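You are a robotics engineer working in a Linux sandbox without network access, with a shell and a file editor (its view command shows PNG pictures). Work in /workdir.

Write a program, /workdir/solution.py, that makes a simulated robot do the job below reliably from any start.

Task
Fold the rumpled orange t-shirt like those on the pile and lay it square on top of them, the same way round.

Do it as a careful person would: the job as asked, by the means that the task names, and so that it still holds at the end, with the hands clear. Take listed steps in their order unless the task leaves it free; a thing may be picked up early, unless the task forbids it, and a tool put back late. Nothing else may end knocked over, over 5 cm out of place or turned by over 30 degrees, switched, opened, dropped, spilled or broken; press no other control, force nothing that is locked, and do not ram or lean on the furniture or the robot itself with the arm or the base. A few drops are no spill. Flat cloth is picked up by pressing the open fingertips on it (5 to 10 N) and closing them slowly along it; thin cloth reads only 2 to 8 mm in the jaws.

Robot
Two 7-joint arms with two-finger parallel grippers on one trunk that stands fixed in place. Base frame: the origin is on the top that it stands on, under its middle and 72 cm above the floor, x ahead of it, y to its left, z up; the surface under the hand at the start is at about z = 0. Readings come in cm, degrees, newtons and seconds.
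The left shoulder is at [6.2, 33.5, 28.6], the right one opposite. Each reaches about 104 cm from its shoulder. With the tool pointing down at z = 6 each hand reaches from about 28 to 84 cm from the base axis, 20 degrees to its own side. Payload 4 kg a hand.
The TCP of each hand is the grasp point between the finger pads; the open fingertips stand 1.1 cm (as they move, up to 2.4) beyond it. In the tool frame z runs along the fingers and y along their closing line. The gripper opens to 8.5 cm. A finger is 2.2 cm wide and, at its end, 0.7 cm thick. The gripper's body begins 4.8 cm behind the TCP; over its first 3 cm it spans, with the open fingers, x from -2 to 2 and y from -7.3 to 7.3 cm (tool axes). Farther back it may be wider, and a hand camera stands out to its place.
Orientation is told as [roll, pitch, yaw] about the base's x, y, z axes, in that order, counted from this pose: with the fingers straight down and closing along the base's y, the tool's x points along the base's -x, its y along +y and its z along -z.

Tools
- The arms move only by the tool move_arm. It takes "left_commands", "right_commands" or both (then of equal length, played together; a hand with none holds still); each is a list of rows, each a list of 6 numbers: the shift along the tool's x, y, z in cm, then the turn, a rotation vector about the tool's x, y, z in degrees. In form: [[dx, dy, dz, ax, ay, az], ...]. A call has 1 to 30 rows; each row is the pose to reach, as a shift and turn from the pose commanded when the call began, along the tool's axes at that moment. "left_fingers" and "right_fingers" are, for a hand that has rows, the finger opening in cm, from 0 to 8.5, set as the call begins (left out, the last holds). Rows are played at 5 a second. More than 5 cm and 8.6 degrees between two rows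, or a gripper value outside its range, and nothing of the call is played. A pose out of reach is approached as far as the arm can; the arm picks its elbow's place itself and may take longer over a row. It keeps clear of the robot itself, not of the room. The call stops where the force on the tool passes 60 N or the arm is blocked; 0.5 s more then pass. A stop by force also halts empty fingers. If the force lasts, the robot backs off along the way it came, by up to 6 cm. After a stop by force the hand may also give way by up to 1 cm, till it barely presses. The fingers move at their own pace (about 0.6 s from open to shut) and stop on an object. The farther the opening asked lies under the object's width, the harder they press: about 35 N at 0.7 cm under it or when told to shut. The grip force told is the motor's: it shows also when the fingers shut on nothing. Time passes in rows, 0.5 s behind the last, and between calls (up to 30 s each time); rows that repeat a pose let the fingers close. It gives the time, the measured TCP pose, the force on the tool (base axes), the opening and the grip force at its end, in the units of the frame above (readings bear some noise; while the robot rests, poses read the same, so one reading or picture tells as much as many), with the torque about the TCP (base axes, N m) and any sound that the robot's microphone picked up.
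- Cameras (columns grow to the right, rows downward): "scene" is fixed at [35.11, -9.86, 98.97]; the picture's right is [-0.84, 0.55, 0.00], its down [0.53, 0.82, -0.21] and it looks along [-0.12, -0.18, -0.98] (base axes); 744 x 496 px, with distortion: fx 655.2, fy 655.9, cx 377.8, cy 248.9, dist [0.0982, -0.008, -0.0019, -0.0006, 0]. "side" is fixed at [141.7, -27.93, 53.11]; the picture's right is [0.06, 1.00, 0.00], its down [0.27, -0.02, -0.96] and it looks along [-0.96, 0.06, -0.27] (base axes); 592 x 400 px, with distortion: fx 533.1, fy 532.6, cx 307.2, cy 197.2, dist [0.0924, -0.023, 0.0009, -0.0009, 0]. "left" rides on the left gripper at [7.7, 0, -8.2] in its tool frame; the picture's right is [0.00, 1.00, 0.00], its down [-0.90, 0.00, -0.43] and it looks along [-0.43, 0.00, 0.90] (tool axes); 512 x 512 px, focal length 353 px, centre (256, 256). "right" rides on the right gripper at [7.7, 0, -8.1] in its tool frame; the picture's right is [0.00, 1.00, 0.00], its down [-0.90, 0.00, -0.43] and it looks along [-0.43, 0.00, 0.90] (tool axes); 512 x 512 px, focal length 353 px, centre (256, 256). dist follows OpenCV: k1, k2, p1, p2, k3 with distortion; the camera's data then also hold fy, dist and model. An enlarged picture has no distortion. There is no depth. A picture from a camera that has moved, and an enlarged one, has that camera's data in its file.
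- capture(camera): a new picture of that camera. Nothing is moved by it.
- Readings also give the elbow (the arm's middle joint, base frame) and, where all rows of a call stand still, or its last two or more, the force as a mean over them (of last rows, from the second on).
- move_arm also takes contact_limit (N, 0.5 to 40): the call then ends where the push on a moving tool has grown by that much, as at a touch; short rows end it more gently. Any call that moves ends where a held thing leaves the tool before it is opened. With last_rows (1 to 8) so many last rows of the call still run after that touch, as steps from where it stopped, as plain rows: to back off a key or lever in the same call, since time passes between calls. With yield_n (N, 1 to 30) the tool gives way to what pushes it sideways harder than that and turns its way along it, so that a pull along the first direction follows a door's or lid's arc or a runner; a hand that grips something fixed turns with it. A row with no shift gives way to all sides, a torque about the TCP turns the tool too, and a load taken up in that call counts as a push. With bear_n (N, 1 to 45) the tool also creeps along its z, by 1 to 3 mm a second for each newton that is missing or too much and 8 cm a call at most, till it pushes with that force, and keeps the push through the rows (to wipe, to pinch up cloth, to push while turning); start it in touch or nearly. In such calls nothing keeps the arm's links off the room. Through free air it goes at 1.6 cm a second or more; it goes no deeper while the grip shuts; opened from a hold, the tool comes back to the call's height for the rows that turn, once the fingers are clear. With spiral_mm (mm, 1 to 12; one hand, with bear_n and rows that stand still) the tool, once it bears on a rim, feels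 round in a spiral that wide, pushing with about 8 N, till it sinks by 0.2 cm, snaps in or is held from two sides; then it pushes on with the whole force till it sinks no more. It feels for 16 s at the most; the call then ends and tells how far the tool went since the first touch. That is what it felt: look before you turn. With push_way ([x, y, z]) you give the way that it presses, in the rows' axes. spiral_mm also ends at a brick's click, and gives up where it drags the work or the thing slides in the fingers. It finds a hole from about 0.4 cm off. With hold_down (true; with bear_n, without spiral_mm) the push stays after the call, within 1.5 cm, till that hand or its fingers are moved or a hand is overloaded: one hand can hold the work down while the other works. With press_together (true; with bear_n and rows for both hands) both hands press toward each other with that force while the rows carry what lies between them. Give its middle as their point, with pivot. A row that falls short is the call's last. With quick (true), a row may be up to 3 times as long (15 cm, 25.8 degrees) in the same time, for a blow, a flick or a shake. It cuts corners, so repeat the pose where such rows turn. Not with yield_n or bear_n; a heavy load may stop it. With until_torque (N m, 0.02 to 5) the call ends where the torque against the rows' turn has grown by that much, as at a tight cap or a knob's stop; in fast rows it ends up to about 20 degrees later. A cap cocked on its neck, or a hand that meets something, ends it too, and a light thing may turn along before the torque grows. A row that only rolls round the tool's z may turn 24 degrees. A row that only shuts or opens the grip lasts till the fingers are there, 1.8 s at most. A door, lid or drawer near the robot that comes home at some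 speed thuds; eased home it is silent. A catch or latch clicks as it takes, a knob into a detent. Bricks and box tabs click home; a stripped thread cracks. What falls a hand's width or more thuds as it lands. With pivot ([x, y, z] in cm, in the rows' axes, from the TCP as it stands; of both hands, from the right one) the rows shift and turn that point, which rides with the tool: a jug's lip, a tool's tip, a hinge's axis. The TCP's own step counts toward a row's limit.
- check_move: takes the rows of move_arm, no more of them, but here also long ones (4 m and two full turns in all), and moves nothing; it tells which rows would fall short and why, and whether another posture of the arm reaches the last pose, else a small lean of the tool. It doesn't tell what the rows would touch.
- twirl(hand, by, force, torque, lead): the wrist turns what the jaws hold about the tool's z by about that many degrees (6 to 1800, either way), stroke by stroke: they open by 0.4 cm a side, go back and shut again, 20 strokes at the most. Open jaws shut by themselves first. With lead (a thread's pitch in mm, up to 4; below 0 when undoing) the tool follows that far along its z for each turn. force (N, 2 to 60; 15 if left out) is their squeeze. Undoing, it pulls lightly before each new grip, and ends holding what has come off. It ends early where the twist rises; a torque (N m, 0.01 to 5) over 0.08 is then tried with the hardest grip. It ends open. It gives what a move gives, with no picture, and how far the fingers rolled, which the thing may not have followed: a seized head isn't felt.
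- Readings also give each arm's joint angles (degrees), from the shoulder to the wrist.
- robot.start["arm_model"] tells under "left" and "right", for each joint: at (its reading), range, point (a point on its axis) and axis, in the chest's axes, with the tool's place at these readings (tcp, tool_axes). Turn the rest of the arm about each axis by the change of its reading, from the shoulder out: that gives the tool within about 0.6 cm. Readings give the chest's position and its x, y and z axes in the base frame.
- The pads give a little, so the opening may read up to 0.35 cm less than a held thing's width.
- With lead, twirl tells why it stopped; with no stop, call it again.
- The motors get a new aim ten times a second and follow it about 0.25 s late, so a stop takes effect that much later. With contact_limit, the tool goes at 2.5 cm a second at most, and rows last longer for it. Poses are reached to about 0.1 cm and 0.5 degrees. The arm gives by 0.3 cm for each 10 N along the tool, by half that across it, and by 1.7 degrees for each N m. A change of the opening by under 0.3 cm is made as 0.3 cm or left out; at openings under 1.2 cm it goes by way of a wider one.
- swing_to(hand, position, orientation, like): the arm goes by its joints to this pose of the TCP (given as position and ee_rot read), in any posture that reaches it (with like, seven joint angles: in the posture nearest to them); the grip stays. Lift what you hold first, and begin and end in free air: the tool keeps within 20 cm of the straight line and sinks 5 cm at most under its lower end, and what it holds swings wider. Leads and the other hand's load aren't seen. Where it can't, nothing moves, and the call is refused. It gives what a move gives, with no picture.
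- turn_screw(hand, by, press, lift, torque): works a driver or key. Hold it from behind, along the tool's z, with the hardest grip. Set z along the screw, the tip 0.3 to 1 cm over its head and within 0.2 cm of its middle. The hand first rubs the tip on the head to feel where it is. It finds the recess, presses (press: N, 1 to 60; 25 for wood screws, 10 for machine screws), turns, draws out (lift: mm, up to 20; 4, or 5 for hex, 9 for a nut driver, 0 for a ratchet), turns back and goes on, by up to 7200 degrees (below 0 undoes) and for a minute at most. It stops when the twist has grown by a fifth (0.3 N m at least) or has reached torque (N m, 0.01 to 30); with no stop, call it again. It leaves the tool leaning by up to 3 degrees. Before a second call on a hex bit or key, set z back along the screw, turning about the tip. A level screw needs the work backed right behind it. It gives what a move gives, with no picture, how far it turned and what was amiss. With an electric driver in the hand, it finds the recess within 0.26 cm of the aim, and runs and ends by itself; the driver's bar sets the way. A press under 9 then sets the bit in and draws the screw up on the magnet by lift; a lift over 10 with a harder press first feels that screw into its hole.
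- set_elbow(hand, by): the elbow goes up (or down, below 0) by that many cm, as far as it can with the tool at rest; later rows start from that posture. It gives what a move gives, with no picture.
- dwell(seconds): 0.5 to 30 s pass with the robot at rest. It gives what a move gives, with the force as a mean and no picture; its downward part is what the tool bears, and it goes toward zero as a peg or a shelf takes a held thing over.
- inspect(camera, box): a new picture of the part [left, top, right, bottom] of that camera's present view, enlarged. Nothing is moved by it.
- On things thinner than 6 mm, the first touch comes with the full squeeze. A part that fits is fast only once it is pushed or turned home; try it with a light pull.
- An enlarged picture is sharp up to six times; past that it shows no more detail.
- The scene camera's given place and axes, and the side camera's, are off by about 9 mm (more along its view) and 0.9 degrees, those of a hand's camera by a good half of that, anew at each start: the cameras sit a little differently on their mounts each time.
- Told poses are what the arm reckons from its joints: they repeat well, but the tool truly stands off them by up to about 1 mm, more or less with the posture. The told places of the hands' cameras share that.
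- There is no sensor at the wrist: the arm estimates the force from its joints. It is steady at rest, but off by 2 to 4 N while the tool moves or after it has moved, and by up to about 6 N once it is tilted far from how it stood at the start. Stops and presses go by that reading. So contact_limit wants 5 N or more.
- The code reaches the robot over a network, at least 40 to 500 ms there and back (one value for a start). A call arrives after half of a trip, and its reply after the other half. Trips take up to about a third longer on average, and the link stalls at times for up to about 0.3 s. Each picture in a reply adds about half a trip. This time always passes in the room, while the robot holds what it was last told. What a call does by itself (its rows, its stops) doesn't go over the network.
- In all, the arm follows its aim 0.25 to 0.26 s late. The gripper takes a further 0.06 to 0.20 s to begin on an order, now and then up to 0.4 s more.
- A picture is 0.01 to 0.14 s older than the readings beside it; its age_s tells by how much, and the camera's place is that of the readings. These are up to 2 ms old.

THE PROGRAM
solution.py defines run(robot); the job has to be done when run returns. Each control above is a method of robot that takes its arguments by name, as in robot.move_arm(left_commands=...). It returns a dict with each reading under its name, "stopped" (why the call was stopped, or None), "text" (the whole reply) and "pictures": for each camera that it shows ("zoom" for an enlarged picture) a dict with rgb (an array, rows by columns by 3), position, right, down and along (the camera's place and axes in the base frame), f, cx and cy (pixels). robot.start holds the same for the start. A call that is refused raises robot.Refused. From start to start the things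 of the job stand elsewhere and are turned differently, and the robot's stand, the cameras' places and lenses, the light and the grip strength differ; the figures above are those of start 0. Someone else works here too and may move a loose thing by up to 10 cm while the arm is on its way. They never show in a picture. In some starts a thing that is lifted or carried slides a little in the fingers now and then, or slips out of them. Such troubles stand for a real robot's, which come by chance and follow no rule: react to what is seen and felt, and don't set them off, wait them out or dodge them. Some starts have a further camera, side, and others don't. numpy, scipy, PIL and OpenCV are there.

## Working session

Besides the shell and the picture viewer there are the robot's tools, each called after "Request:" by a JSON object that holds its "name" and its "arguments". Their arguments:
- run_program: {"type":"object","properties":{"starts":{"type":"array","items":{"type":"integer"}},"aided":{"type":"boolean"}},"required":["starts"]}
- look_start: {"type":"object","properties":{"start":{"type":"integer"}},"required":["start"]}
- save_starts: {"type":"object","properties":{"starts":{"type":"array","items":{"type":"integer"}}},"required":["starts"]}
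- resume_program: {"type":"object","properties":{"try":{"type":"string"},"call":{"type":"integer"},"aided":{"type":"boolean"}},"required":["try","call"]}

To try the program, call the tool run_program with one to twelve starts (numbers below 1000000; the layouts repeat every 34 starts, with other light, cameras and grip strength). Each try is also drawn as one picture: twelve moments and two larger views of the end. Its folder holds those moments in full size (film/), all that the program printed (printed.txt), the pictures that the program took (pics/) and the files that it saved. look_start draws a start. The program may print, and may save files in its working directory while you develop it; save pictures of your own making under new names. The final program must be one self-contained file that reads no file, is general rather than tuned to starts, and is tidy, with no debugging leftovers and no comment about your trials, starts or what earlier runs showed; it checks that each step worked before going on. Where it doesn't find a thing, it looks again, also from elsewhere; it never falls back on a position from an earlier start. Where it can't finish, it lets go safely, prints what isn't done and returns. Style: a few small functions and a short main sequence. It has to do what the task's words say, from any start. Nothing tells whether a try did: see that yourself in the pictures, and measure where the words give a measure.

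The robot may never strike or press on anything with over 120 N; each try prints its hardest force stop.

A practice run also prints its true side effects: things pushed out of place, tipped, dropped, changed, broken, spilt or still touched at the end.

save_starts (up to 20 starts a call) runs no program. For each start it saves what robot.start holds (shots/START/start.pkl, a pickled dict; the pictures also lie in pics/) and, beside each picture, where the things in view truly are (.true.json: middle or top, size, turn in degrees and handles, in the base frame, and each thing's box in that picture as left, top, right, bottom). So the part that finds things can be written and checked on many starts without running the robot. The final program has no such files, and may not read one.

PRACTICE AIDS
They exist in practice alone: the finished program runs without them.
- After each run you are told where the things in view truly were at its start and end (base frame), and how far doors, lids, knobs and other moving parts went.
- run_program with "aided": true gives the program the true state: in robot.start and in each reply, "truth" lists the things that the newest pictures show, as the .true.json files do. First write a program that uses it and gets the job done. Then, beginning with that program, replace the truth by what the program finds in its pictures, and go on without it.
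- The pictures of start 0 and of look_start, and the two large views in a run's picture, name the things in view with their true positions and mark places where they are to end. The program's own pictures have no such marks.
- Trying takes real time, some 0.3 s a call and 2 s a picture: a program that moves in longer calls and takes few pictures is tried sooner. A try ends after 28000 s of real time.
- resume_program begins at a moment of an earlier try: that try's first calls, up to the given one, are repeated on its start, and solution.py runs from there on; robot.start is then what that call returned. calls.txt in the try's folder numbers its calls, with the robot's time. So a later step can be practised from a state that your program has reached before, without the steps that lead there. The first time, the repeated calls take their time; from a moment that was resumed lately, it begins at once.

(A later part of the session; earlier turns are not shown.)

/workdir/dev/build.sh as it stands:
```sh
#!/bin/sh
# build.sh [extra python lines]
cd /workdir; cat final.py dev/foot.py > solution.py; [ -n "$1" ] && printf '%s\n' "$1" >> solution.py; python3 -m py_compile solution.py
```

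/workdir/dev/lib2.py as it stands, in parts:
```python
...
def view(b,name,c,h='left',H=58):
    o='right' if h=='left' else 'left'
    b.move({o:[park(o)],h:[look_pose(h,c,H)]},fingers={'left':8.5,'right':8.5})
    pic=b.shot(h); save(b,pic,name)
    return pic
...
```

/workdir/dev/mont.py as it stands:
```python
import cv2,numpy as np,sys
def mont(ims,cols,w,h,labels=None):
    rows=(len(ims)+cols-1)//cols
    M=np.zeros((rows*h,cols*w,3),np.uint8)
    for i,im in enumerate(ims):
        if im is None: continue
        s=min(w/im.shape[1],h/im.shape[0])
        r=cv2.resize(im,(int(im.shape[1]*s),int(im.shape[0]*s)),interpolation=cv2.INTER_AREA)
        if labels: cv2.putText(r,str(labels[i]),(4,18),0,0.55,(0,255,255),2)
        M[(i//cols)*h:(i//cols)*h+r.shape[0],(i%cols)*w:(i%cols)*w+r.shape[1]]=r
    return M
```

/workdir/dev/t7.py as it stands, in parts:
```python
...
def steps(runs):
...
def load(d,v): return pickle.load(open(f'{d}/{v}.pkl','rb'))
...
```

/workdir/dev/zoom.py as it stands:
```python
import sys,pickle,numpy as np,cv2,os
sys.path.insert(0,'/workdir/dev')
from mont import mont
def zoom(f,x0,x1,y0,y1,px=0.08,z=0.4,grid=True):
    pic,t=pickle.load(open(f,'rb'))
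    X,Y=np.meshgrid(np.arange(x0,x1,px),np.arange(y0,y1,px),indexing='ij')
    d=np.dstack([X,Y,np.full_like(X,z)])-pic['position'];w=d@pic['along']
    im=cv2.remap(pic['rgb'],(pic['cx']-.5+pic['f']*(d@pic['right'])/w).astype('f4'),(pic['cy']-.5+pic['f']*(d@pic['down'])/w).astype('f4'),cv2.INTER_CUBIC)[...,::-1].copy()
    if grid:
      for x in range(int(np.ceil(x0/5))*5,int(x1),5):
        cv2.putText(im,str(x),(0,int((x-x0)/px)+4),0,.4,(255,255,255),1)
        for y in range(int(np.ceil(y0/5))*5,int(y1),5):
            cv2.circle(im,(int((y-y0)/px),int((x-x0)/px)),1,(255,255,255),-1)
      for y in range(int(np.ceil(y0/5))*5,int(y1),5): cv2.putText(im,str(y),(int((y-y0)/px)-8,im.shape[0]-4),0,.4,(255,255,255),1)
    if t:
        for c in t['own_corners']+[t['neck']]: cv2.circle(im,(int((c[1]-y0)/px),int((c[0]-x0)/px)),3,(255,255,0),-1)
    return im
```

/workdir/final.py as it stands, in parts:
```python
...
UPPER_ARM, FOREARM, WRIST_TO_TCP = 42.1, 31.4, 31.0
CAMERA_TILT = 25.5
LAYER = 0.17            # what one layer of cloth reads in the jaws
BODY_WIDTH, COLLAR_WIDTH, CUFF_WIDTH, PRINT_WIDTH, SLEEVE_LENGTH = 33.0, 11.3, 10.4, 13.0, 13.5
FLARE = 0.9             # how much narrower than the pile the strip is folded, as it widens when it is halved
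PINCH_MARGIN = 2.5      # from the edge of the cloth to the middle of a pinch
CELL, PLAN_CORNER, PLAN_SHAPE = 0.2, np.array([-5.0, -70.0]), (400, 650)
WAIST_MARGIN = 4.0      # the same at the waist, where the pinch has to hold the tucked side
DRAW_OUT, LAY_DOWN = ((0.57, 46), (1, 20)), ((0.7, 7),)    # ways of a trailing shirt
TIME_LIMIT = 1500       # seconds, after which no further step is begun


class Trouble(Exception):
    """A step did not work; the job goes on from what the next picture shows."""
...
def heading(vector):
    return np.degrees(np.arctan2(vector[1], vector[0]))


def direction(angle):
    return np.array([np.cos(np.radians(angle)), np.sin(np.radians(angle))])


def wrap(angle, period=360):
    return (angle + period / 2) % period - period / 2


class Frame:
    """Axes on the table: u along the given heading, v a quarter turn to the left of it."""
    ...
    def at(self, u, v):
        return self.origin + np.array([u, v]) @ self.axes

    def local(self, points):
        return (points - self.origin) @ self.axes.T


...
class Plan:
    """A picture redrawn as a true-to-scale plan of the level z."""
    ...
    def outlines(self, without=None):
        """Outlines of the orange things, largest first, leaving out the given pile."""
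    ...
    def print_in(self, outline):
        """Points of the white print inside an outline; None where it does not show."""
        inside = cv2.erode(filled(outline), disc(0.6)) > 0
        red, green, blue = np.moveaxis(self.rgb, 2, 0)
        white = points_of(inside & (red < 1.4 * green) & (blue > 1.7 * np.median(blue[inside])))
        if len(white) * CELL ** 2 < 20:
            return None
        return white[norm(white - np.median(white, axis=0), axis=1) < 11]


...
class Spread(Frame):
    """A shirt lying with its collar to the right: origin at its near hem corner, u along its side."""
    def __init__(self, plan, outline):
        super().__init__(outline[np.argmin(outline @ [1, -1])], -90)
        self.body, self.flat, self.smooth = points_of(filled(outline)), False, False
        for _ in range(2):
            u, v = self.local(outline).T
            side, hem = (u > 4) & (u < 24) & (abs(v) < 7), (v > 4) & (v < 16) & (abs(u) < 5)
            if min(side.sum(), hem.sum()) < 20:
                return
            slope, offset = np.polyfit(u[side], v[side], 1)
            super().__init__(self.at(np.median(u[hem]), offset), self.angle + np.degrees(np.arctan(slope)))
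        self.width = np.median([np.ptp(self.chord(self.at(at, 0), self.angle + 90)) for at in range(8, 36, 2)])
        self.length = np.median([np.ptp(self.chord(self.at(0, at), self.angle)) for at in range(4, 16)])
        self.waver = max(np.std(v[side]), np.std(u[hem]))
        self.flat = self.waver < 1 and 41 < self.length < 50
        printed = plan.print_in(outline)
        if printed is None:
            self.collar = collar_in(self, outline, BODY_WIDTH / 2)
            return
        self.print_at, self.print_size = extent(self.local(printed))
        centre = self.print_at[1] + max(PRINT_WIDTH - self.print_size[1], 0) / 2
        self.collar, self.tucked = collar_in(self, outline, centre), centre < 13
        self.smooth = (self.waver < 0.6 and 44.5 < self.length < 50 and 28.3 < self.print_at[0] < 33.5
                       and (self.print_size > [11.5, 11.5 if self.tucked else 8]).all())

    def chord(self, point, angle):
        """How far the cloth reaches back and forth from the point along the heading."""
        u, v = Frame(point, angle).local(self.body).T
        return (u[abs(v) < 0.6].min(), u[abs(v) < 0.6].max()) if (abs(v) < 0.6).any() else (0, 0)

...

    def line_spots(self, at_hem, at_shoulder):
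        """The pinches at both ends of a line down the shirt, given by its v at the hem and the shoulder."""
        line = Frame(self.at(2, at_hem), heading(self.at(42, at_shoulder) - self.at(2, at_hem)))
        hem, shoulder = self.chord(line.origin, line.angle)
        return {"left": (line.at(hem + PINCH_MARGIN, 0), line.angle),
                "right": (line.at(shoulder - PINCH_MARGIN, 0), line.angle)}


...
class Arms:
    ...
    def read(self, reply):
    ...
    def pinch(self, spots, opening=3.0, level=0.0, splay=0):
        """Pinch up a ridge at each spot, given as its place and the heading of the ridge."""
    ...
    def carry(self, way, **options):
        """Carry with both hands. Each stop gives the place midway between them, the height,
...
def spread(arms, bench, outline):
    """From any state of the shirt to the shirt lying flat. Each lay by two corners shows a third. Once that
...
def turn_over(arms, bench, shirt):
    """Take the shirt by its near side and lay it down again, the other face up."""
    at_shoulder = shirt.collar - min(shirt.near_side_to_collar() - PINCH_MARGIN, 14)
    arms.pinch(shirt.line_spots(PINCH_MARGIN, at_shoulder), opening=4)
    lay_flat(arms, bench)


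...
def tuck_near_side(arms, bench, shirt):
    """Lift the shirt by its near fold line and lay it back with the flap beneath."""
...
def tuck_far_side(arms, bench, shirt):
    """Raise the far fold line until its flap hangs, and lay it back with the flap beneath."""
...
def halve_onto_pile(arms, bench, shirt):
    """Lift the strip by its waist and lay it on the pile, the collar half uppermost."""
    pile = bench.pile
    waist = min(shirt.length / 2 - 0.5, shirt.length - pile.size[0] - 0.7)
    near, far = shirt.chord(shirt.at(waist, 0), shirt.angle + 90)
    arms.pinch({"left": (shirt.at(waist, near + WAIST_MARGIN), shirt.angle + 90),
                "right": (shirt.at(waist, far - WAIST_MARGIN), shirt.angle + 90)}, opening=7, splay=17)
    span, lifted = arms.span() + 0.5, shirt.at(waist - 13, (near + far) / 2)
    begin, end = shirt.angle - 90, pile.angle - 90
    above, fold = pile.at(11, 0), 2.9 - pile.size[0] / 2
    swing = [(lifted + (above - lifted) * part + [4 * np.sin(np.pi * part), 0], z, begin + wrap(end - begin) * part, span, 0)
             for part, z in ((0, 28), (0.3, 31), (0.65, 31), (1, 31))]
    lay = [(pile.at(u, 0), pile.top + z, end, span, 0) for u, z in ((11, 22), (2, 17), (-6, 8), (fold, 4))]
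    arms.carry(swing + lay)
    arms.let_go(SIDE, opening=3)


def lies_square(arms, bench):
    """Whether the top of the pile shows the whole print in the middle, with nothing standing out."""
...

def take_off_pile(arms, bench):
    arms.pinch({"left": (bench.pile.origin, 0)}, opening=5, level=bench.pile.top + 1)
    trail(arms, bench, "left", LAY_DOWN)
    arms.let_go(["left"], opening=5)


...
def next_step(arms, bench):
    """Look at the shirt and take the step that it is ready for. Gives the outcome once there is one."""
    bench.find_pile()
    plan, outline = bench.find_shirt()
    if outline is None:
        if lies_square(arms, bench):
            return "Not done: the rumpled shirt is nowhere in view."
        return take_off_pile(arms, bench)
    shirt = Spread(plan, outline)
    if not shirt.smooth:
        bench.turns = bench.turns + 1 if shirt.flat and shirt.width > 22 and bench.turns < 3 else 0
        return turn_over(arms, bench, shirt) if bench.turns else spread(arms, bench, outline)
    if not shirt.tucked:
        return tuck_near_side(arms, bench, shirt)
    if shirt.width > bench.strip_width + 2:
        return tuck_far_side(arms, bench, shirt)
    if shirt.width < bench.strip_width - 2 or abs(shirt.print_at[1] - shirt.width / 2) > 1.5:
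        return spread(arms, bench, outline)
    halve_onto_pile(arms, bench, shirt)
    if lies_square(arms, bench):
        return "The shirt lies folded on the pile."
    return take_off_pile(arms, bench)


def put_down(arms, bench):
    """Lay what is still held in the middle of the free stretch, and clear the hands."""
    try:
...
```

```bash
cd /workdir && sed -n 330,425p final.py; ls runs | tail -30; grep -v '^    ' runs/024_start30/log.txt | cut -c1-260 | head -40
```

```text
            turned = np.cumsum(norm(np.diff(rows[:30, :, 3:], axis=0), axis=2).max(1))
            part, rows = np.split(rows, [1 + np.searchsorted(turned, 160)])
            for hand, poses in zip(paths, part.swapaxes(0, 1)):
                axes = tool_axes(self.pose[hand])
                options[hand + "_commands"] = [
                    np.r_[(pose - self.pose[hand])[:3] @ axes,
                          Rotation.from_matrix(axes.T @ tool_axes(pose)).as_rotvec(degrees=True)].tolist()
                    for pose in poses]
                if opening is not None:
                    options[hand + "_fingers"] = opening
            try:
                self.read(self.robot.move_arm(**options))
            except self.robot.Refused as refusal:
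                raise Trouble(f"a move was refused: {refusal}")
            missed = max(norm((self.pose[hand] - pose)[:3]) for hand, pose in zip(paths, part[-1]))
            self.check(missed > 3 and "bear_n" not in options)

    def check(self, fell_short=False):
        empty = {hand for hand in self.holding if self.layers(hand) < 0.6}
        self.holding -= empty
        if empty:
            raise Trouble("no cloth in the " + " and ".join(sorted(empty)) + " hand")
        if self.reply["stopped"] or fell_short:
            raise Trouble(f"a move ended early: {self.reply['stopped'] or 'out of reach'}")

    def home(self):
        """Bring both empty hands to a posture with every joint well inside its range."""
        for hand in ("right", "left"):
            try:
                self.read(self.robot.swing_to(hand=hand, position=[45, 25 * SIDE[hand], 35],
                                              orientation=[0, 0, 180], like=[10, 13, 0, 88, 0, 80, -12]))
            except self.robot.Refused:
                continue

    def look(self, hand, place, height=58, yaw=None):
        """A picture from straight above the place; an idle other hand is parked out of the way."""
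        if not self.holding and max(abs(self.reply[arm + "_joint angles"][2]) for arm in SIDE) > 55:
            self.move({"left": [[42, 25, 40, 180]], "right": [[42, -25, 40, 180]]})
            self.home()
        if yaw is None:
            aside = np.degrees(np.arccos(np.clip((place[0] - 24.5) / 16.7, 0, 1)))
            yaw = 180 - SIDE[hand] * max(SIDE[hand] * (180 - natural_yaw(hand, np.array(place))), aside)
        ahead = -direction(yaw)
        paths = {hand: [np.r_[place - 3.4 * ahead, height - 10.7, yaw, CAMERA_TILT * ahead]]}
        if not self.holding:
            paths[OTHER[hand]] = [PARKED[OTHER[hand]]]
        self.move(paths, opening=8.5, rest=1)
        picture = dict(self.robot.capture(camera=hand)["pictures"][hand])
        picture["cx"], picture["cy"] = self.lens_shift[hand] + [picture["cx"], picture["cy"]]
        return picture

    def pinch(self, spots, opening=3.0, level=0.0, splay=0):
        """Pinch up a ridge at each spot, given as its place and the heading of the ridge."""
        places = {hand: spots.get(hand, [self.pose[hand][:2]])[0] for hand in SIDE}
        apart, poses = places["left"] - places["right"], {}
        for hand, (place, ridge) in spots.items():
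            yaw = natural_yaw(hand, place)
            yaw += wrap(ridge - yaw, 180)
            lean = -SIDE[hand] * splay * apart / norm(apart)
            poses[hand] = raised(reachable(hand, [*place, level + 2, yaw, *lean], direction(yaw)), 1.6)
        if norm(apart) < 12.5 - splay / 4 or apart[1] < -5:
            raise Trouble("the hands would be in each other's way")
        self.move({hand: [raised(pose, 12), pose] for hand, pose in poses.items()}, opening)
        self.move({hand: [self.pose[hand]] for hand in spots}, rest=8, bear_n=10)
        self.move({hand: [self.pose[hand]] for hand in spots}, 0, rest=2, bear_n=10)
        self.holding |= set(spots)
        self.move({hand: [raised(self.pose[hand], 1.2)] for hand in spots})

    def carry(self, way, **options):
        """Carry with both hands. Each stop gives the place midway between them, the height,
        the heading from right to left, their distance, and how much higher the right one is."""
        was = heading(self.pose["left"] - self.pose["right"])
        paths = {hand: [] for hand in SIDE}
        for middle, z, angle, span, rise in way:
            turn, half = wrap(angle - was), direction(angle) * np.sqrt(span ** 2 - rise ** 2) / 2
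            for hand, side in SIDE.items():
                yaw, lean = self.pose[hand][3], self.pose[hand][4:]
                paths[hand].append(np.r_[middle + side * half, z + rise * (side < 0), yaw + turn,
                                         norm(lean) * direction(heading(lean) + turn)])
        self.move(paths, **options)

    def tension(self):
        """The force with which the cloth draws the hands together."""
        pull = np.subtract(self.reply["right_ft_force"], self.reply["left_ft_force"])[:2] / 2
        return pull @ direction(heading(self.pose["left"] - self.pose["right"]))

    def lift_taut(self, most):
        """Lift what both hands hold and stretch it till it pulls back; gives their distance."""
        left, right = self.pose["left"], self.pose["right"]
        span = norm((left - right)[:2]) + max(abs(left[2] - right[2]) - 11, 0)
        for _ in range(10):
            self.carry([((left + right)[:2] / 2, 24, heading(left - right), span, 0)], rest=2)
            tension = self.tension()
            if tension > 4 or span >= most:
                break
            span = min(span + (2.5 if tension < 2.3 else 1.2), most)
019_start16
019_start20
019_start5
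019_start9
020_start0
020_start1
020_start16
020_start20
020_start5
020_start9
021_start9
022_start0
022_start1
022_start16
022_start20
022_start5
022_start9
023_start0
023_start12
023_start2
023_start25
023_start5
023_start7
024_start11
024_start17
024_start22
024_start30
024_start4
024_start8
025_start30
LOOK v01 call 4 left [36 10] 58 ([[31.5, -3.2, 3.5], [32.5, -5.5, 0.1], [28.3, -11.7, 0.1], [26.4, 4.0, 1.1]], [22.7, -7.1, 0.2], 0.17, 9.2) None
LOOK v02 call 6 left [37.5 15.3] 58 ([[31.5, -3.2, 3.5], [32.5, -5.5, 0.1], [28.3, -11.7, 0.1], [26.4, 4.0, 1.1]], [22.7, -7.1, 0.2], 0.17, 9.2) None
LOOK v03 call 8 left [37.5 33.3] 58 ([[31.5, -3.2, 3.5], [32.5, -5.5, 0.1], [28.3, -11.7, 0.1], [26.4, 4.0, 1.1]], [22.7, -7.1, 0.2], 0.17, 9.2) ([37.0, 32.3, 3.1], 91.0)
LOOK v04 call 10 left [37.5 33.3] 58 ([[31.5, -3.2, 3.5], [32.5, -5.5, 0.1], [28.3, -11.7, 0.1], [26.4, 4.0, 1.1]], [22.7, -7.1, 0.2], 0.17, 9.2) ([37.0, 32.3, 3.1], 91.0)
LOOK v05 call 12 left [37.5 33.3] 58 ([[31.5, -3.2, 3.5], [32.5, -5.5, 0.1], [28.3, -11.7, 0.1], [26.4, 4.0, 1.1]], [22.7, -7.1, 0.2], 0.17, 9.2) ([37.0, 32.3, 3.1], 91.0)
PILE [37.  32.3] 180.0 [23.2 21. ] top 4.03 edge 58.7 lens [-6.6  2.9]
LOOK v06 call 14 left [37.  -2.2] 58 ([[31.5, -3.2, 3.5], [32.5, -5.5, 0.1], [28.3, -11.7, 0.1], [26.4, 4.0, 1.1]], [22.7, -7.1, 0.2], 0.17, 9.2) None
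SPREAD {'origin': [15.2, -1.3], 'angle': -61.4, 'flat': 0.0, 'smooth': 0.0, 'width': 10.5, 'length': 20.0, 'waver': 3.1, 'collar': 15.7}
STEP spread call 14
PINCH {'right': ([24.8, 2.0], -61, 0.41)} span 71.4
LOOK v07 call 24 left [34.8  1.3] 44 ([[37.0, -21.1, 0.5], [32.0, -3.1, 0.2], [36.1, -7.1, 0.9], [34.9, -33.1, 17.2]], [41.5, -27.7, 0.6], 0.3, 20.7) ([37.0, 32.3, 3.1], 91.0)
PINCH {'left': ([30.4, -4.5], -85, 0.35)} span 33.8
TENSION 0.4 span 34.9 0.35 0.41
TENSION -0.3 span 37.4 0.35 0.41
TENSION 1.0 span 39.8 0.35 0.41
TENSION 1.5 span 42.4 0.35 0.41
TENSION 0.2 span 44.9 0.35 0.41
TENSION 0.3 span 47.3 0.35 0.41
TENSION 1.7 span 49.8 0.35 0.41
TENSION 2.8 span 52.3 0.35 0.41
TENSION 4.3 span 53.4 0.35 0.41
LOOK v08 call 42 right [36.  -6.8] 58 ([[37.6, -2.6, 0.6], [56.0, 20.9, 1.4], [30.5, 6.0, 0.8], [49.8, -29.7, 0.3]], [41.3, -19.9, 0.2], 0.49, 3.7) ([37.0, 32.3, 3.1], 91.0)
STEP free_corner call 42
RESULT free_corner (array([29.8,  5.6]), np.float64(0.28211098176173827))
PINCH {'right': ([35.2, -6.8], -128, 0.32)} span 34.1
STEP lay_flat call 46
TENSION -0.2 span 34.2 0.35 0.32
TENSION 1.2 span 36.5 0.35 0.32
TENSION 2.7 span 39.1 0.35 0.32
TENSION 3.3 span 40.3 0.35 0.32
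TENSION 4.5 span 41.4 0.35 0.32
LOOK v09 call 57 left [37.  32.3] 58 ([[47.0, 10.1, 0.2], [55.2, 14.5, 0.2], [48.6, -16.0, 1.4], [32.5, -17.1, 0.1]], [47.4, -27.2, 0.3], 0.56, 4.7) ([37.0, 32.3, 3.1], 91.0)
PILE [36.9 32.3] 180.0 [23.4 21. ] top 4.03 edge 58.7 lens [-6.6  2.9]
LOOK v10 call 59 left [37.  -2.2] 58 ([[47.0, 10.1, 0.2], [55.2, 14.5, 0.2], [48.6, -16.0, 1.4], [32.5, -17.1, 0.1]], [47.4, -27.2, 0.3], 0.56, 4.7) None
SPREAD {'origin': [43.3, 15.0], 'angle': -114.5, 'flat': 1.0, 'smooth': 0.0, 'width': 27.8, 'length': 43.8, 'waver': 0.5, 'collar': 21.3}
STEP turn_over call 59
PINCH {'left': ([44.4, 11.0], -108, 0.35), 'right': ([33.6, -23.0], -108, 0.35)} span 35.8
STEP lay_flat call 63
TENSION 0.6 span 35.9 0.35 0.35
TENSION 0.4 span 38.1 0.35 0.35
```

```bash
cd /workdir && dev/build.sh "$(cat dev/x5.py; echo 'EDGE,PY,TWIST=58,32,-85')" && tail -12 solution.py
```

```text
    try: _run(_Spy(robot))
    except _Stop: print('dev stop')
    except Exception: log(traceback.format_exc()); print(traceback.format_exc()[-600:])
class _B(Bench):
    def __init__(s,arms,edge,py):
        s.arms=arms; s.turns=0; s.edge=edge; s.pile=Pile([edge-21,py+.3],180,np.array([23.2,21.]),4.)
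def _run(robot):
    arms=Arms(robot); arms.holding={'left','right'}; b=_B(arms,EDGE,PY)
    arms.move({"left": [arms.pose["left"] + [0, 0, 6, TWIST, 0, 0]]})
    lay_flat(arms,b)
    Spread(*b.find_shirt())
EDGE,PY,TWIST=58,32,-85
```

Request:
{"name": "resume_program", "arguments": {"try": "024_start30", "call": 46, "aided": true}}

```text
start 30: the program ran to its end; ended at 143 s after 11 calls; force stops 0; side effects: none; picture: runs/026_start30/film.png
truly, at the start (base frame, cm): orange t-shirt middle [29.0, -7.7, 3.3], its own corners (two of the hem, then the upper outer ends) [[31.5, -3.2, 3.5], [32.5, -5.5, 0.1], [28.3, -11.7, 0.1], [26.4, 4.0, 1.1]], the middle of its top edge [22.7, -7.1, 0.2], 17% lying open
truly, at the end (base frame, cm): orange t-shirt middle [47.4, -7.9, 1.0], its own corners (two of the hem, then the upper outer ends) [[57.6, -13.7, 2.0], [54.9, 15.1, 0.2], [47.6, -15.5, 1.5], [28.5, -17.3, 0.1]], the middle of its top edge [47.2, -25.9, 0.2], 44% lying open; wiring chart middle [5.1, -70.0, 13.3], turned 90.0 degrees
```

```bash
cd /workdir && cat dev/g.py; python3 dev/g.py 4 450 024:30:8 024:30:10 025:30:1 026:30:1; grep -v '^    ' runs/026_start30/log.txt | cut -c1-260
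```

```text
#!/usr/bin/env python3
# g.py cols w run_start/vNN ... : montage of annotated plans (crop x 10..66, y -52..36)
import sys,cv2
sys.path.insert(0,'/workdir/dev')
from mont import mont
cols,w=int(sys.argv[1]),int(sys.argv[2]); ims=[];names=[]
for a in sys.argv[3:]:
    r,s,v=a.split(':'); im=cv2.imread(f'/workdir/runs/{int(r):03d}_start{s}/v{int(v):02d}.png'); ims.append(None if im is None else im[75:355,90:530]); names.append(a)
cv2.imwrite('/workdir/dev/v.png',mont(ims,cols,w,int(w*280/440),names))
STEP lay_flat call 1
TENSION 0.0 span 34.1 0.35 0.32
TENSION 1.9 span 36.7 0.35 0.32
TENSION 2.7 span 39.0 0.35 0.32
TENSION 4.5 span 40.2 0.35 0.32
LOOK v01 call 11 left [37.  -2.2] 58 ([[57.6, -13.7, 2.0], [54.9, 15.1, 0.2], [47.6, -15.5, 1.5], [28.5, -17.3, 0.1]], [47.2, -25.9, 0.2], 0.44, 4.1) None
SPREAD {'origin': [52.8, 17.8], 'angle': -90.0, 'flat': 0.0, 'smooth': 0.0}
```

View /workdir/dev/v.png

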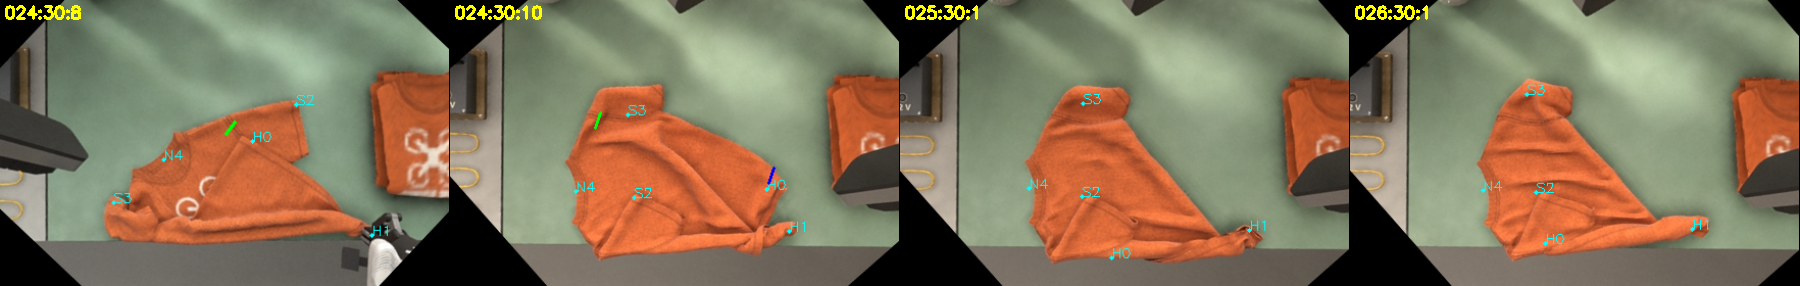

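```bash
cd /workdir; cat dev/e.py; cat dev/t7.py; python3 dev/e.py 024
```

```text
#!/usr/bin/env python3
# e.py run/vNN ... : zoom on packet with the true pile box (21.5 x 24.4)
import sys,re,pickle,numpy as np,cv2,glob
sys.path.insert(0,'/workdir/dev')
from zoom import *
ims=[];names=[]
fs=[]
for a in sys.argv[1:]:
    for d in sorted(glob.glob(f'/workdir/runs/{a}*'),key=lambda d:int(d.split('start')[-1])):
        L=open(d+'/log.txt').read().split('\n'); p=None; want=False
        for l in L:
            if l.startswith('PILE'): p=[float(v) for v in re.findall(r'-?[\d.]+',l)[:3]]
            if l.startswith('STEP lies_square'): want=True
            if l.startswith('LOOK') and want: fs.append((f"{d}/{l.split()[1]}.pkl",p)); want=False
for f,p in fs:
    px=.07; im=zoom(f,p[0]-16,p[0]+16,p[1]-16,p[1]+16,px,5.5,False); a=np.radians(p[2]); R=np.array([[np.cos(a),np.sin(a)],[-np.sin(a),np.cos(a)]])
    for m,c in((0,(255,255,0)),(2.5,(255,0,0))):
        q=(np.array([[1,1],[1,-1],[-1,-1],[-1,1]])*[12.2+m,10.75+m]@R+16)/px; cv2.polylines(im,[q[:,::-1].astype('i4')],True,c,1)
    ims.append(im); names.append(f.split('/')[-2]+' '+f[-7:-4])
cv2.imwrite('/workdir/dev/v1.png',mont(ims,min(4,len(ims)),457,457,names))
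import sys; sys.path.insert(0,'/workdir/dev')
from t4 import *
def steps(runs):
  for r in runs:
    for d in sorted(glob.glob(f'/workdir/runs/{r}_start*')):
        L=open(d+'/log.txt').read().split('\n'); pile=None; last=None
        for i,l in enumerate(L):
            if l.startswith('PILE'):
                p=[float(v) for v in re.findall(r'-?[\d.]+',l)]; pile=Pile(p[:2],p[2],np.array(p[3:5]),p[5])
            if l.startswith('LOOK'): last=l.split()[1]
            if l.startswith('STEP'): yield d,l.split()[1],last,pile,L[i:]
def load(d,v): return pickle.load(open(f'{d}/{v}.pkl','rb'))
if __name__=='__main__':
  for d,step,v,pile,L in steps(['022','023','024']):
    if step in('halve_onto_pile','tuck_far_side'):
        plan=Plan(load(d,v)[0]); o=plan.outlines(without=pile)[0]; s=Spread(plan,o)
        ch=np.array([s.chord(s.at(u,0),s.angle+90) for u in(3,12,23,31,39)])
        print(d[-11:],step[:8],'ang %.1f'%s.angle,'near',ch[:,0],'mid',ch.mean(1),'w',ch[:,1]-ch[:,0],'print',s.print_at,'collar %.1f'%s.collar)
    if step=='tuck_near_side':
        k=[i for i,l in enumerate(L) if l.startswith('PINCH')][0]; print(d[-11:],'near',L[k][-10:],[re.search(r'F \[[^]]*\]',l)[0] for l in L[k+1:k+3] if 'F [' in l])
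    if step=='lies_square':
        v=[l for l in L if l.startswith('LOOK')][0].split()[1]; pic,t=load(d,v)
        plan=Plan(pic,pile.top+2); o=min(plan.outlines(),key=lambda f:norm(f.mean(0)-pile.origin)); u,w=pile.local(o).T
        c=pile.local(np.array(t['own_corners']+[t['neck']])[:,:2])
        print('      packet',[(round(float(w[abs(u-a)<.5].min()),1),round(float(w[abs(u-a)<.5].max()),1)) for a in(8,0,-9)],'print',extent(pile.local(plan.print_in(hull(o))))[0],'neck',c[4],'hem',c[0],c[1])
```

View /workdir/dev/v1.png

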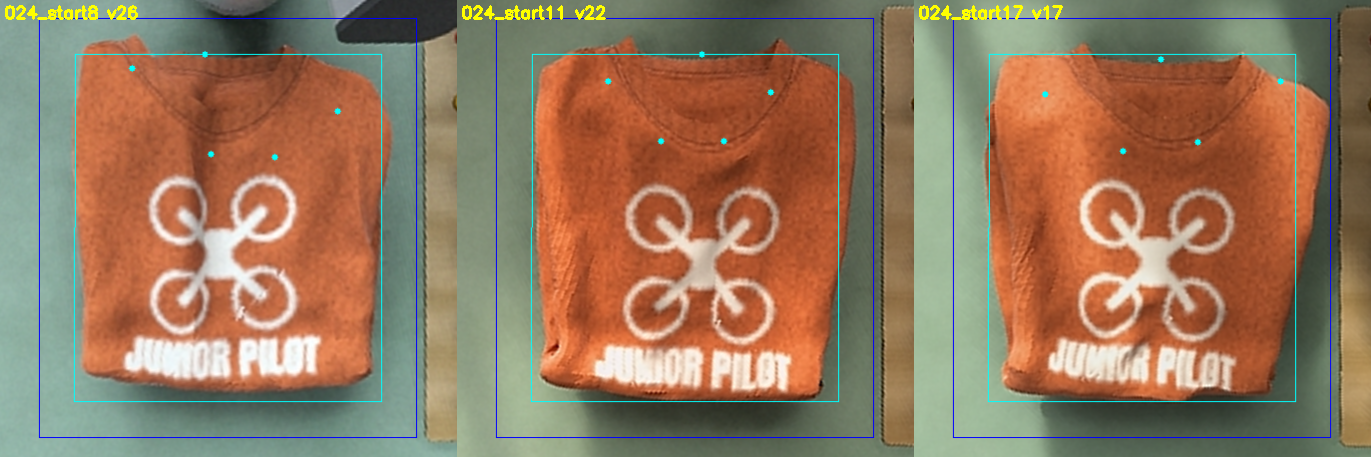

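```bash
cd /workdir && python3 - <<'E'
s=open('final.py').read()
def rep(a,b):
    global s
    assert s.count(a)==1,(s.count(a),a)
    s=s.replace(a,b)
rep('''CAMERA_TILT = 25.5
LAYER = 0.17            # what one layer of cloth reads in the jaws
BODY_WIDTH, COLLAR_WIDTH, CUFF_WIDTH, PRINT_WIDTH, SLEEVE_LENGTH = 33.0, 11.3, 10.4, 13.0, 13.5
FLARE = 0.9             # how much narrower than the pile the strip is folded, as it widens when it is halved
PINCH_MARGIN = 2.5      # from the edge of the cloth to the middle of a pinch
CELL, PLAN_CORNER, PLAN_SHAPE = 0.2, np.array([-5.0, -70.0]), (400, 650)
WAIST_MARGIN = 4.0      # the same at the waist, where the pinch has to hold the tucked side
DRAW_OUT, LAY_DOWN = ((0.57, 46), (1, 20)), ((0.7, 7),)    # ways of a trailing shirt
TIME_LIMIT = 1500       # seconds, after which no further step is begun
''','''CAMERA_TILT = 25.5
CELL, PLAN_CORNER, PLAN_SHAPE = 0.2, np.array([-5.0, -70.0]), (400, 650)

BODY_WIDTH, COLLAR_WIDTH, CUFF_WIDTH, PRINT_WIDTH, SLEEVE_LENGTH = 33.0, 11.3, 10.4, 13.0, 13.5
LAYER = 0.17            # what one layer of cloth reads in the jaws
PINCH_MARGIN = 2.5      # from the edge of the cloth to the middle of a pinch
WAIST_MARGIN = 4.0      # the same at the waist, where the pinch has to hold the tucked side
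FLARE = 0.9             # how much narrower than the pile the strip is folded, as it widens when it is halved
DRAW_OUT, LAY_DOWN = ((0.57, 46), (1, 20)), ((0.7, 7),)    # ways of a trailing shirt
TIME_LIMIT = 2000       # seconds, after which no further step is begun
REFOLD_TIME = 450       # seconds that it takes to fold the shirt anew
''')
rep('''        self.waver = max(np.std(v[side]), np.std(u[hem]))
        self.flat = self.waver < 1 and 41 < self.length < 50
''','''        waver = max(np.std(v[side]), np.std(u[hem]))
        self.flat = waver < 1 and 41 < self.length < 50 and self.width > 22
''')
rep('''self.smooth = (self.waver < 0.6 and''','''self.smooth = (waver < 0.6 and''')
rep('''    def line_spots(self''','''    def midline(self):
        """The middle line of a shirt whose sides are tucked, with the origin at the hem."""
        hem, shoulder = (self.at(u, np.mean(self.chord(self.at(u, 0), self.angle + 90))) for u in (3, 39))
        angle = heading(shoulder - hem)
        return Frame(hem - 3 * direction(angle), angle)

    def centred(self):
        """Whether the print and the collar lie on the middle line."""
        marks = np.array([self.at(*self.print_at), self.at(self.length, self.collar)])
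        return (abs(self.midline().local(marks)[:, 1]) < [1.5, 2.2]).all()

    def line_spots(self''')
rep('''    pile = bench.pile
    waist = min(shirt.length / 2 - 0.5, shirt.length - pile.size[0] - 0.7)
    near, far = shirt.chord(shirt.at(waist, 0), shirt.angle + 90)
    arms.pinch({"left": (shirt.at(waist, near + WAIST_MARGIN), shirt.angle + 90),
                "right": (shirt.at(waist, far - WAIST_MARGIN), shirt.angle + 90)}, opening=7, splay=17)
    span, lifted = arms.span() + 0.5, shirt.at(waist - 13, (near + far) / 2)
    begin, end = shirt.angle - 90, pile.angle - 90
    above, fold = pile.at(11, 0), 2.9 - pile.size[0] / 2
    swing = [(lifted + (above - lifted) * part + [4 * np.sin(np.pi * part), 0], z, begin + wrap(end - begin) * part, span, 0)
             for part, z in ((0, 28), (0.3, 31), (0.65, 31), (1, 31))]
    lay = [(pile.at(u, 0), pile.top + z, end, span, 0) for u, z in ((11, 22), (2, 17), (-6, 8), (fold, 4))]
    arms.carry(swing + lay)
''','''    pile, strip = bench.pile, shirt.midline()
    waist = min(shirt.length / 2 - 0.5, shirt.length - pile.size[0] - 0.7)
    near, far = shirt.chord(strip.at(waist, 0), strip.angle + 90)
    arms.pinch({"left": (strip.at(waist, near + WAIST_MARGIN), strip.angle + 90),
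                "right": (strip.at(waist, far - WAIST_MARGIN), strip.angle + 90)}, opening=7, splay=17)
    lifted, above = strip.at(waist - 13, (near + far) / 2), pile.at(11, 0)
    span, turn, fold = arms.span() + 0.5, wrap(pile.angle - strip.angle), 2.9 - pile.size[0] / 2
    swing = [(lifted + (above - lifted) * part + [4 * np.sin(np.pi * part), 0], z, strip.angle + turn * part)
             for part, z in ((0, 28), (0.3, 31), (0.65, 31), (1, 31))]
    lay = [(pile.at(u, 0), pile.top + z, pile.angle) for u, z in ((11, 22), (2, 17), (-6, 8), (fold, 4))]
    arms.carry([(place, z, angle - 90, span, 0) for place, z, angle in swing + lay])
''')
rep('''def take_off_pile(arms, bench):
''','''def take_off_pile(arms, bench):
    """Lay the shirt that does not lie neatly on the pile back on the table."""
''')
rep('''    if outline is None:
        if lies_square(arms, bench):
            return "Not done: the rumpled shirt is nowhere in view."
        return take_off_pile(arms, bench)
    shirt = Spread(plan, outline)
    if not shirt.smooth:
        bench.turns = bench.turns + 1 if shirt.flat and shirt.width > 22 and bench.turns < 3 else 0
        return turn_over(arms, bench, shirt) if bench.turns else spread(arms, bench, outline)
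    if not shirt.tucked:
        return tuck_near_side(arms, bench, shirt)
    if shirt.width > bench.strip_width + 2:
        return tuck_far_side(arms, bench, shirt)
    if shirt.width < bench.strip_width - 2 or abs(shirt.print_at[1] - shirt.width / 2) > 1.5:
        return spread(arms, bench, outline)
    halve_onto_pile(arms, bench, shirt)
    if lies_square(arms, bench):
        return "The shirt lies folded on the pile."
    return take_off_pile(arms, bench)
''','''    if outline is None:
        if lies_square(arms, bench):
            return "Nothing more can be done: the pile is neat and no loose shirt is in view."
        return take_off_pile(arms, bench)
    shirt = Spread(plan, outline)
    if shirt.flat and not shirt.smooth and bench.turns < 3:
        bench.turns += 1
        return turn_over(arms, bench, shirt)
    bench.turns = 0
    if shirt.smooth and not shirt.tucked:
        return tuck_near_side(arms, bench, shirt)
    if shirt.smooth and shirt.width > bench.strip_width + 2:
        return tuck_far_side(arms, bench, shirt)
    if not (shirt.smooth and shirt.width > bench.strip_width - 2 and shirt.centred()):
        return spread(arms, bench, outline)
    halve_onto_pile(arms, bench, shirt)
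    if lies_square(arms, bench):
        return "The shirt lies folded on the pile."
    if arms.reply["clock"] > TIME_LIMIT - REFOLD_TIME:
        return "Not done: the shirt lies on the pile, but not square, and no time is left to fold it anew."
    return take_off_pile(arms, bench)
''')
open('final.py','w').write(s)
E
awk 'length>116{print FILENAME": "FNR": "length}' final.py
cat > dev/t8.py <<'E'
import sys; sys.path.insert(0,'/workdir/dev')
from t7 import *
for d,step,v,pile,L in steps(['022','023','024']):
    if step in('halve_onto_pile','spread'):
        plan=Plan(load(d,v)[0]); o=plan.outlines(without=pile)[0]; s=Spread(plan,o)
        if not s.smooth: continue
        m=s.midline(); marks=np.array([s.at(*s.print_at), s.at(s.length, s.collar)])
        print(d[-11:],v,step[:6],'ang %.1f mid %.1f'%(s.angle,m.angle),'w %.1f'%s.width,'marks',np.round(m.local(marks)[:,1],1),'waist',np.round(s.chord(m.at(22.5,0),m.angle+90),1),'sh',np.round(s.chord(m.at(41,0),m.angle+90),1),s.centred())
E
head -12 dev/t4.py; python3 dev/t8.py; ls runs/024_start8 | tr '\n' ' '; ls runs/024_start8/pics | head -8; head -c 1200 runs/024_start8/calls.txt
```

```text
import sys,pickle,re,glob; sys.path.insert(0,'/workdir'); sys.path.insert(0,'/workdir/dev')
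from final import *
from mont import mont
np.set_printoptions(precision=1,suppress=True)
def states(runs):
  for r in runs:
    for d in sorted(glob.glob(f'/workdir/runs/{r}_start*')):
        pile=None; left=None; span=0
        for l in open(d+'/log.txt'):
            if l.startswith('PILE'):
                p=[float(v) for v in re.findall(r'-?[\d.]+',l)]; pile=Pile(p[:2],p[2],np.array(p[3:5]),p[5])
            m=re.match(r'\s+\d+ l \[([^]]*)\]',l)
022_start16 v16 halve_ ang -87.3 mid -89.3 w 17.9 marks [ 1.1 -0. ] waist [-8.6  9.2] sh [-9.8 10. ] True
/022_start9 v16 halve_ ang -88.0 mid -89.0 w 18.7 marks [-0.2 -0.5] waist [-9.4  9.4] sh [-9.5  9.7] True
/023_start0 v21 halve_ ang -88.2 mid -89.5 w 20.6 marks [-0.1  0.3] waist [-10.5  10.1] sh [-10.2  10.6] True
023_start12 v17 halve_ ang -89.2 mid -90.3 w 19.9 marks [-0.1  0.5] waist [-10.1   9.7] sh [-10.2  10.4] True
/023_start5 v16 halve_ ang -87.3 mid -89.5 w 19.5 marks [1. 0.] waist [-9.6  9.8] sh [-10.3  10.3] True
024_start11 v21 halve_ ang -90.2 mid -90.3 w 20.0 marks [-0.8  0.5] waist [-10.3   9.7] sh [-10.2  10.4] True
024_start17 v16 halve_ ang -87.0 mid -89.2 w 19.6 marks [ 0.4 -0.5] waist [-9.6  9.8] sh [-10.2  10.2] True
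024_start30 v16 spread ang -85.2 mid -89.0 w 18.4 marks [-0.6 -0.5] waist [-8.7  9.5] sh [-9.4  9.6] True
/024_start8 v25 halve_ ang -91.5 mid -89.7 w 20.4 marks [-0.2  1.6] waist [-10.6   9.8] sh [-10.3  10.5] True
calls.txt film film.png log.txt pics printed.txt solution.py v01.pkl v01.png v02.pkl v02.png v03.pkl v03.png v04.pkl v04.png v05.pkl v05.png v06.pkl v06.png v07.pkl v07.png v08.pkl v08.png v09.pkl v09.png v10.pkl v10.png v11.pkl v11.png v12.pkl v12.png v13.pkl v13.png v14.pkl v14.png v15.pkl v15.png v16.pkl v16.png v17.pkl v17.png v18.pkl v18.png v19.pkl v19.png v20.pkl v20.png v21.pkl v21.png v22.pkl v22.png v23.pkl v23.png v24.pkl v24.png v25.pkl v25.png v26.pkl v26.png 000_left.json
000_left.png
000_right.json
000_right.png
000_scene.json
000_scene.png
000_side.json
000_side.png
1 7.1 s swing_to
2 15.4 s swing_to
3 18.2 s move_arm
4 18.3 s capture
5 20.0 s move_arm
6 20.1 s capture
7 22.0 s move_arm
8 22.1 s capture
9 27.2 s move_arm
10 28.1 s move_arm
11 28.2 s capture
12 33.5 s move_arm
13 34.5 s move_arm
14 34.6 s capture
15 37.4 s move_arm
16 37.4 s capture
17 39.1 s move_arm
18 39.2 s capture
19 44.1 s move_arm
20 49.5 s move_arm
21 51.9 s move_arm
22 53.5 s move_arm
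23 54.3 s move_arm
24 59.5 s move_arm
25 63.3 s move_arm
26 67.1 s move_arm
27 67.2 s capture
28 69.6 s move_arm
29 72.5 s move_arm
30 78.5 s move_arm
31 79.3 s move_arm
32 82.0 s move_arm
33 83.2 s move_arm
34 84.4 s move_arm
35 85.6 s move_arm
36 86.8 s move_arm
37 88.0 s move_arm
38 89.2 s move_arm
39 90.3 s move_arm
40 91.5 s move_arm
41 92.7 s move_arm
42 98.1 s move_arm
43 99.7 s move_arm
44 100.9 s move_arm
45 103.7 s move_arm
46 103.8 s capture
47 105.5 s move_arm
48 106.7 s move_arm
49 111.0 s move_arm
50 114.0 s move_arm
51 116.4 s move_arm
52 122.4 s move_arm
53 123.2 s move_arm
54 129.2 s move_arm
55 133.2 s move_arm
56 137.1 s move_arm
57 137.2 s capture
58 139.7 s move_arm
59 142.1 s move_arm
60 148.1 s move_arm
61 148.9 s move_arm
62 150.9 s move_arm
63 152.1 s move_arm
64 
```

```bash
cd /workdir && python3 - <<'E'
s=open('final.py').read()
def rep(a,b):
    global s
    assert s.count(a)==1,(s.count(a),a)
    s=s.replace(a,b)
rep('''        if len(white) * CELL ** 2 < 20:
            return None
        return white[norm(white - np.median(white, axis=0), axis=1) < 11]
''','''        if len(white):
            white = white[norm(white - np.median(white, axis=0), axis=1) < 11]
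        return white if len(white) * CELL ** 2 > 20 else None
''')
rep('TIME_LIMIT = 2000 ','TIME_LIMIT = 1800 ')
rep('''    if not (shirt.smooth and shirt.width > bench.strip_width - 2 and shirt.centred()):
        return spread(arms, bench, outline)
''','''    late = arms.reply["clock"] > TIME_LIMIT - REFOLD_TIME
    if not (shirt.smooth and (late or shirt.width > bench.strip_width - 1.3 and shirt.centred())):
        return spread(arms, bench, outline)
''')
rep('''    if arms.reply["clock"] > TIME_LIMIT - REFOLD_TIME:
        return "Not''','''    if late:
        return "Not''')
open('final.py','w').write(s)
E
cat dev/mock2.py | head -60; cp final.py solution.py; cp final.py dev/final_027.py; PYTHONPATH=$PYTHONPATH:/workdir timeout 500 python3 dev/mock2.py | tail -20 | cut -c1-200; python3 dev/t8.py | tail -3; cat runs/024_start8/pics/$(ls runs/024_start8/pics | grep json | tail -1)
```

```text
from mock import *
L=lambda n: pickle.load(open(f'runs/010_start1/{n}.pkl','rb'))[0]
def Mi(n,y0=-8):
    p=dict(L(n)); f=np.array([1,-1,1]); p['rgb']=p['rgb'][:,::-1].copy(); p['position']=np.array(p['position'])*f+[0,2*y0,0]
    p['right']=-np.array(p['right'])*f; p['down']=np.array(p['down'])*f; p['along']=np.array(p['along'])*f; return p
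m=Mock(); m.pic=[L('a_pile')]; arms=Arms(m); b=Bench(arms); print(b.pile.origin,b.edge)
for n,f in(('e_flat',turn_over),('e_flat',tuck_near_side),('f_one',tuck_far_side),('g_two',halve_onto_pile)):
    m.pic=[Mi(n)]; plan,o=b.find_shirt(); s=Spread(plan,o); print(n,{k:np.round(np.array(v,float),1) for k,v in vars(s).items() if k not in('body','axes') and v is not None})
    t=m.t; f(arms,b,s); print(m.t-t,m.p)
m.pic=[Mi('c_tail',-5),Mi('d_diag',-10)]
o=Plan(L('b_heap')).outlines(without=b.pile)[0]
try: spread(arms,b,o); print('ok',m.p)
except Trouble as e: print(e,m.p)
[26.9 33.3] 48.1
e_flat {'origin': array([24.8, 15.1]), 'angle': np.float64(-94.2), 'flat': np.float64(1.0), 'smooth': np.float64(1.0), 'width': np.float64(25.9), 'length': np.float64(45.3), 'print_at': array([30.9, 1
30.399999999999988 {'left': array([45.6, 16.3, 16. ]), 'right': array([ 45.6, -26.7,  16. ])}
e_flat {'origin': array([24.8, 15.1]), 'angle': np.float64(-94.2), 'flat': np.float64(1.0), 'smooth': np.float64(1.0), 'width': np.float64(25.9), 'length': np.float64(45.3), 'print_at': array([30.9, 1
21.6 {'left': array([23.1, 14.8, 15.2]), 'right': array([ 23.1, -25.2,  15.2])}
f_one {'origin': array([24.8, 12.5]), 'angle': np.float64(-90.4), 'flat': np.float64(1.0), 'smooth': np.float64(1.0), 'width': np.float64(24.2), 'length': np.float64(45.9), 'print_at': array([30.9, 11
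19.0 {'left': array([46.4, 10.2, 15.2]), 'right': array([ 46.1, -31.6,  15.2])}
g_two {'origin': array([25.9, 13. ]), 'angle': np.float64(-91.5), 'flat': np.float64(0.0), 'smooth': np.float64(1.0), 'width': np.float64(20.2), 'length': np.float64(46.8), 'print_at': array([31.6, 10
21.599999999999994 {'left': array([35.4, 40. , 20. ]), 'right': array([36. , 27.3, 20. ])}
the shirt does not fall open {'left': array([45.6, 20.8, 16. ]), 'right': array([ 21.3, -20.7,  16.8])}
024_start17 v16 halve_ ang -87.0 mid -89.2 w 19.6 marks [ 0.4 -0.5] waist [-9.6  9.8] sh [-10.2  10.2] True
024_start30 v16 spread ang -85.2 mid -89.0 w 18.4 marks [-0.6 -0.5] waist [-8.7  9.5] sh [-9.4  9.6] True
/024_start8 v25 halve_ ang -91.5 mid -89.7 w 20.4 marks [-0.2  1.6] waist [-10.6   9.8] sh [-10.3  10.5] True
{"position": [25.05, 31.92, 57.78], "right": [-0.97, -0.179, -0.1647], "down": [-0.1799, 0.9836, -0.0094], "along": [0.1637, 0.0206, -0.9863], "f": 353.4, "cx": 256.0, "cy": 256.0, "age_s": 0.032}
```

```bash
cd /workdir; cmp final.py solution.py && echo same
```

```text
same
```

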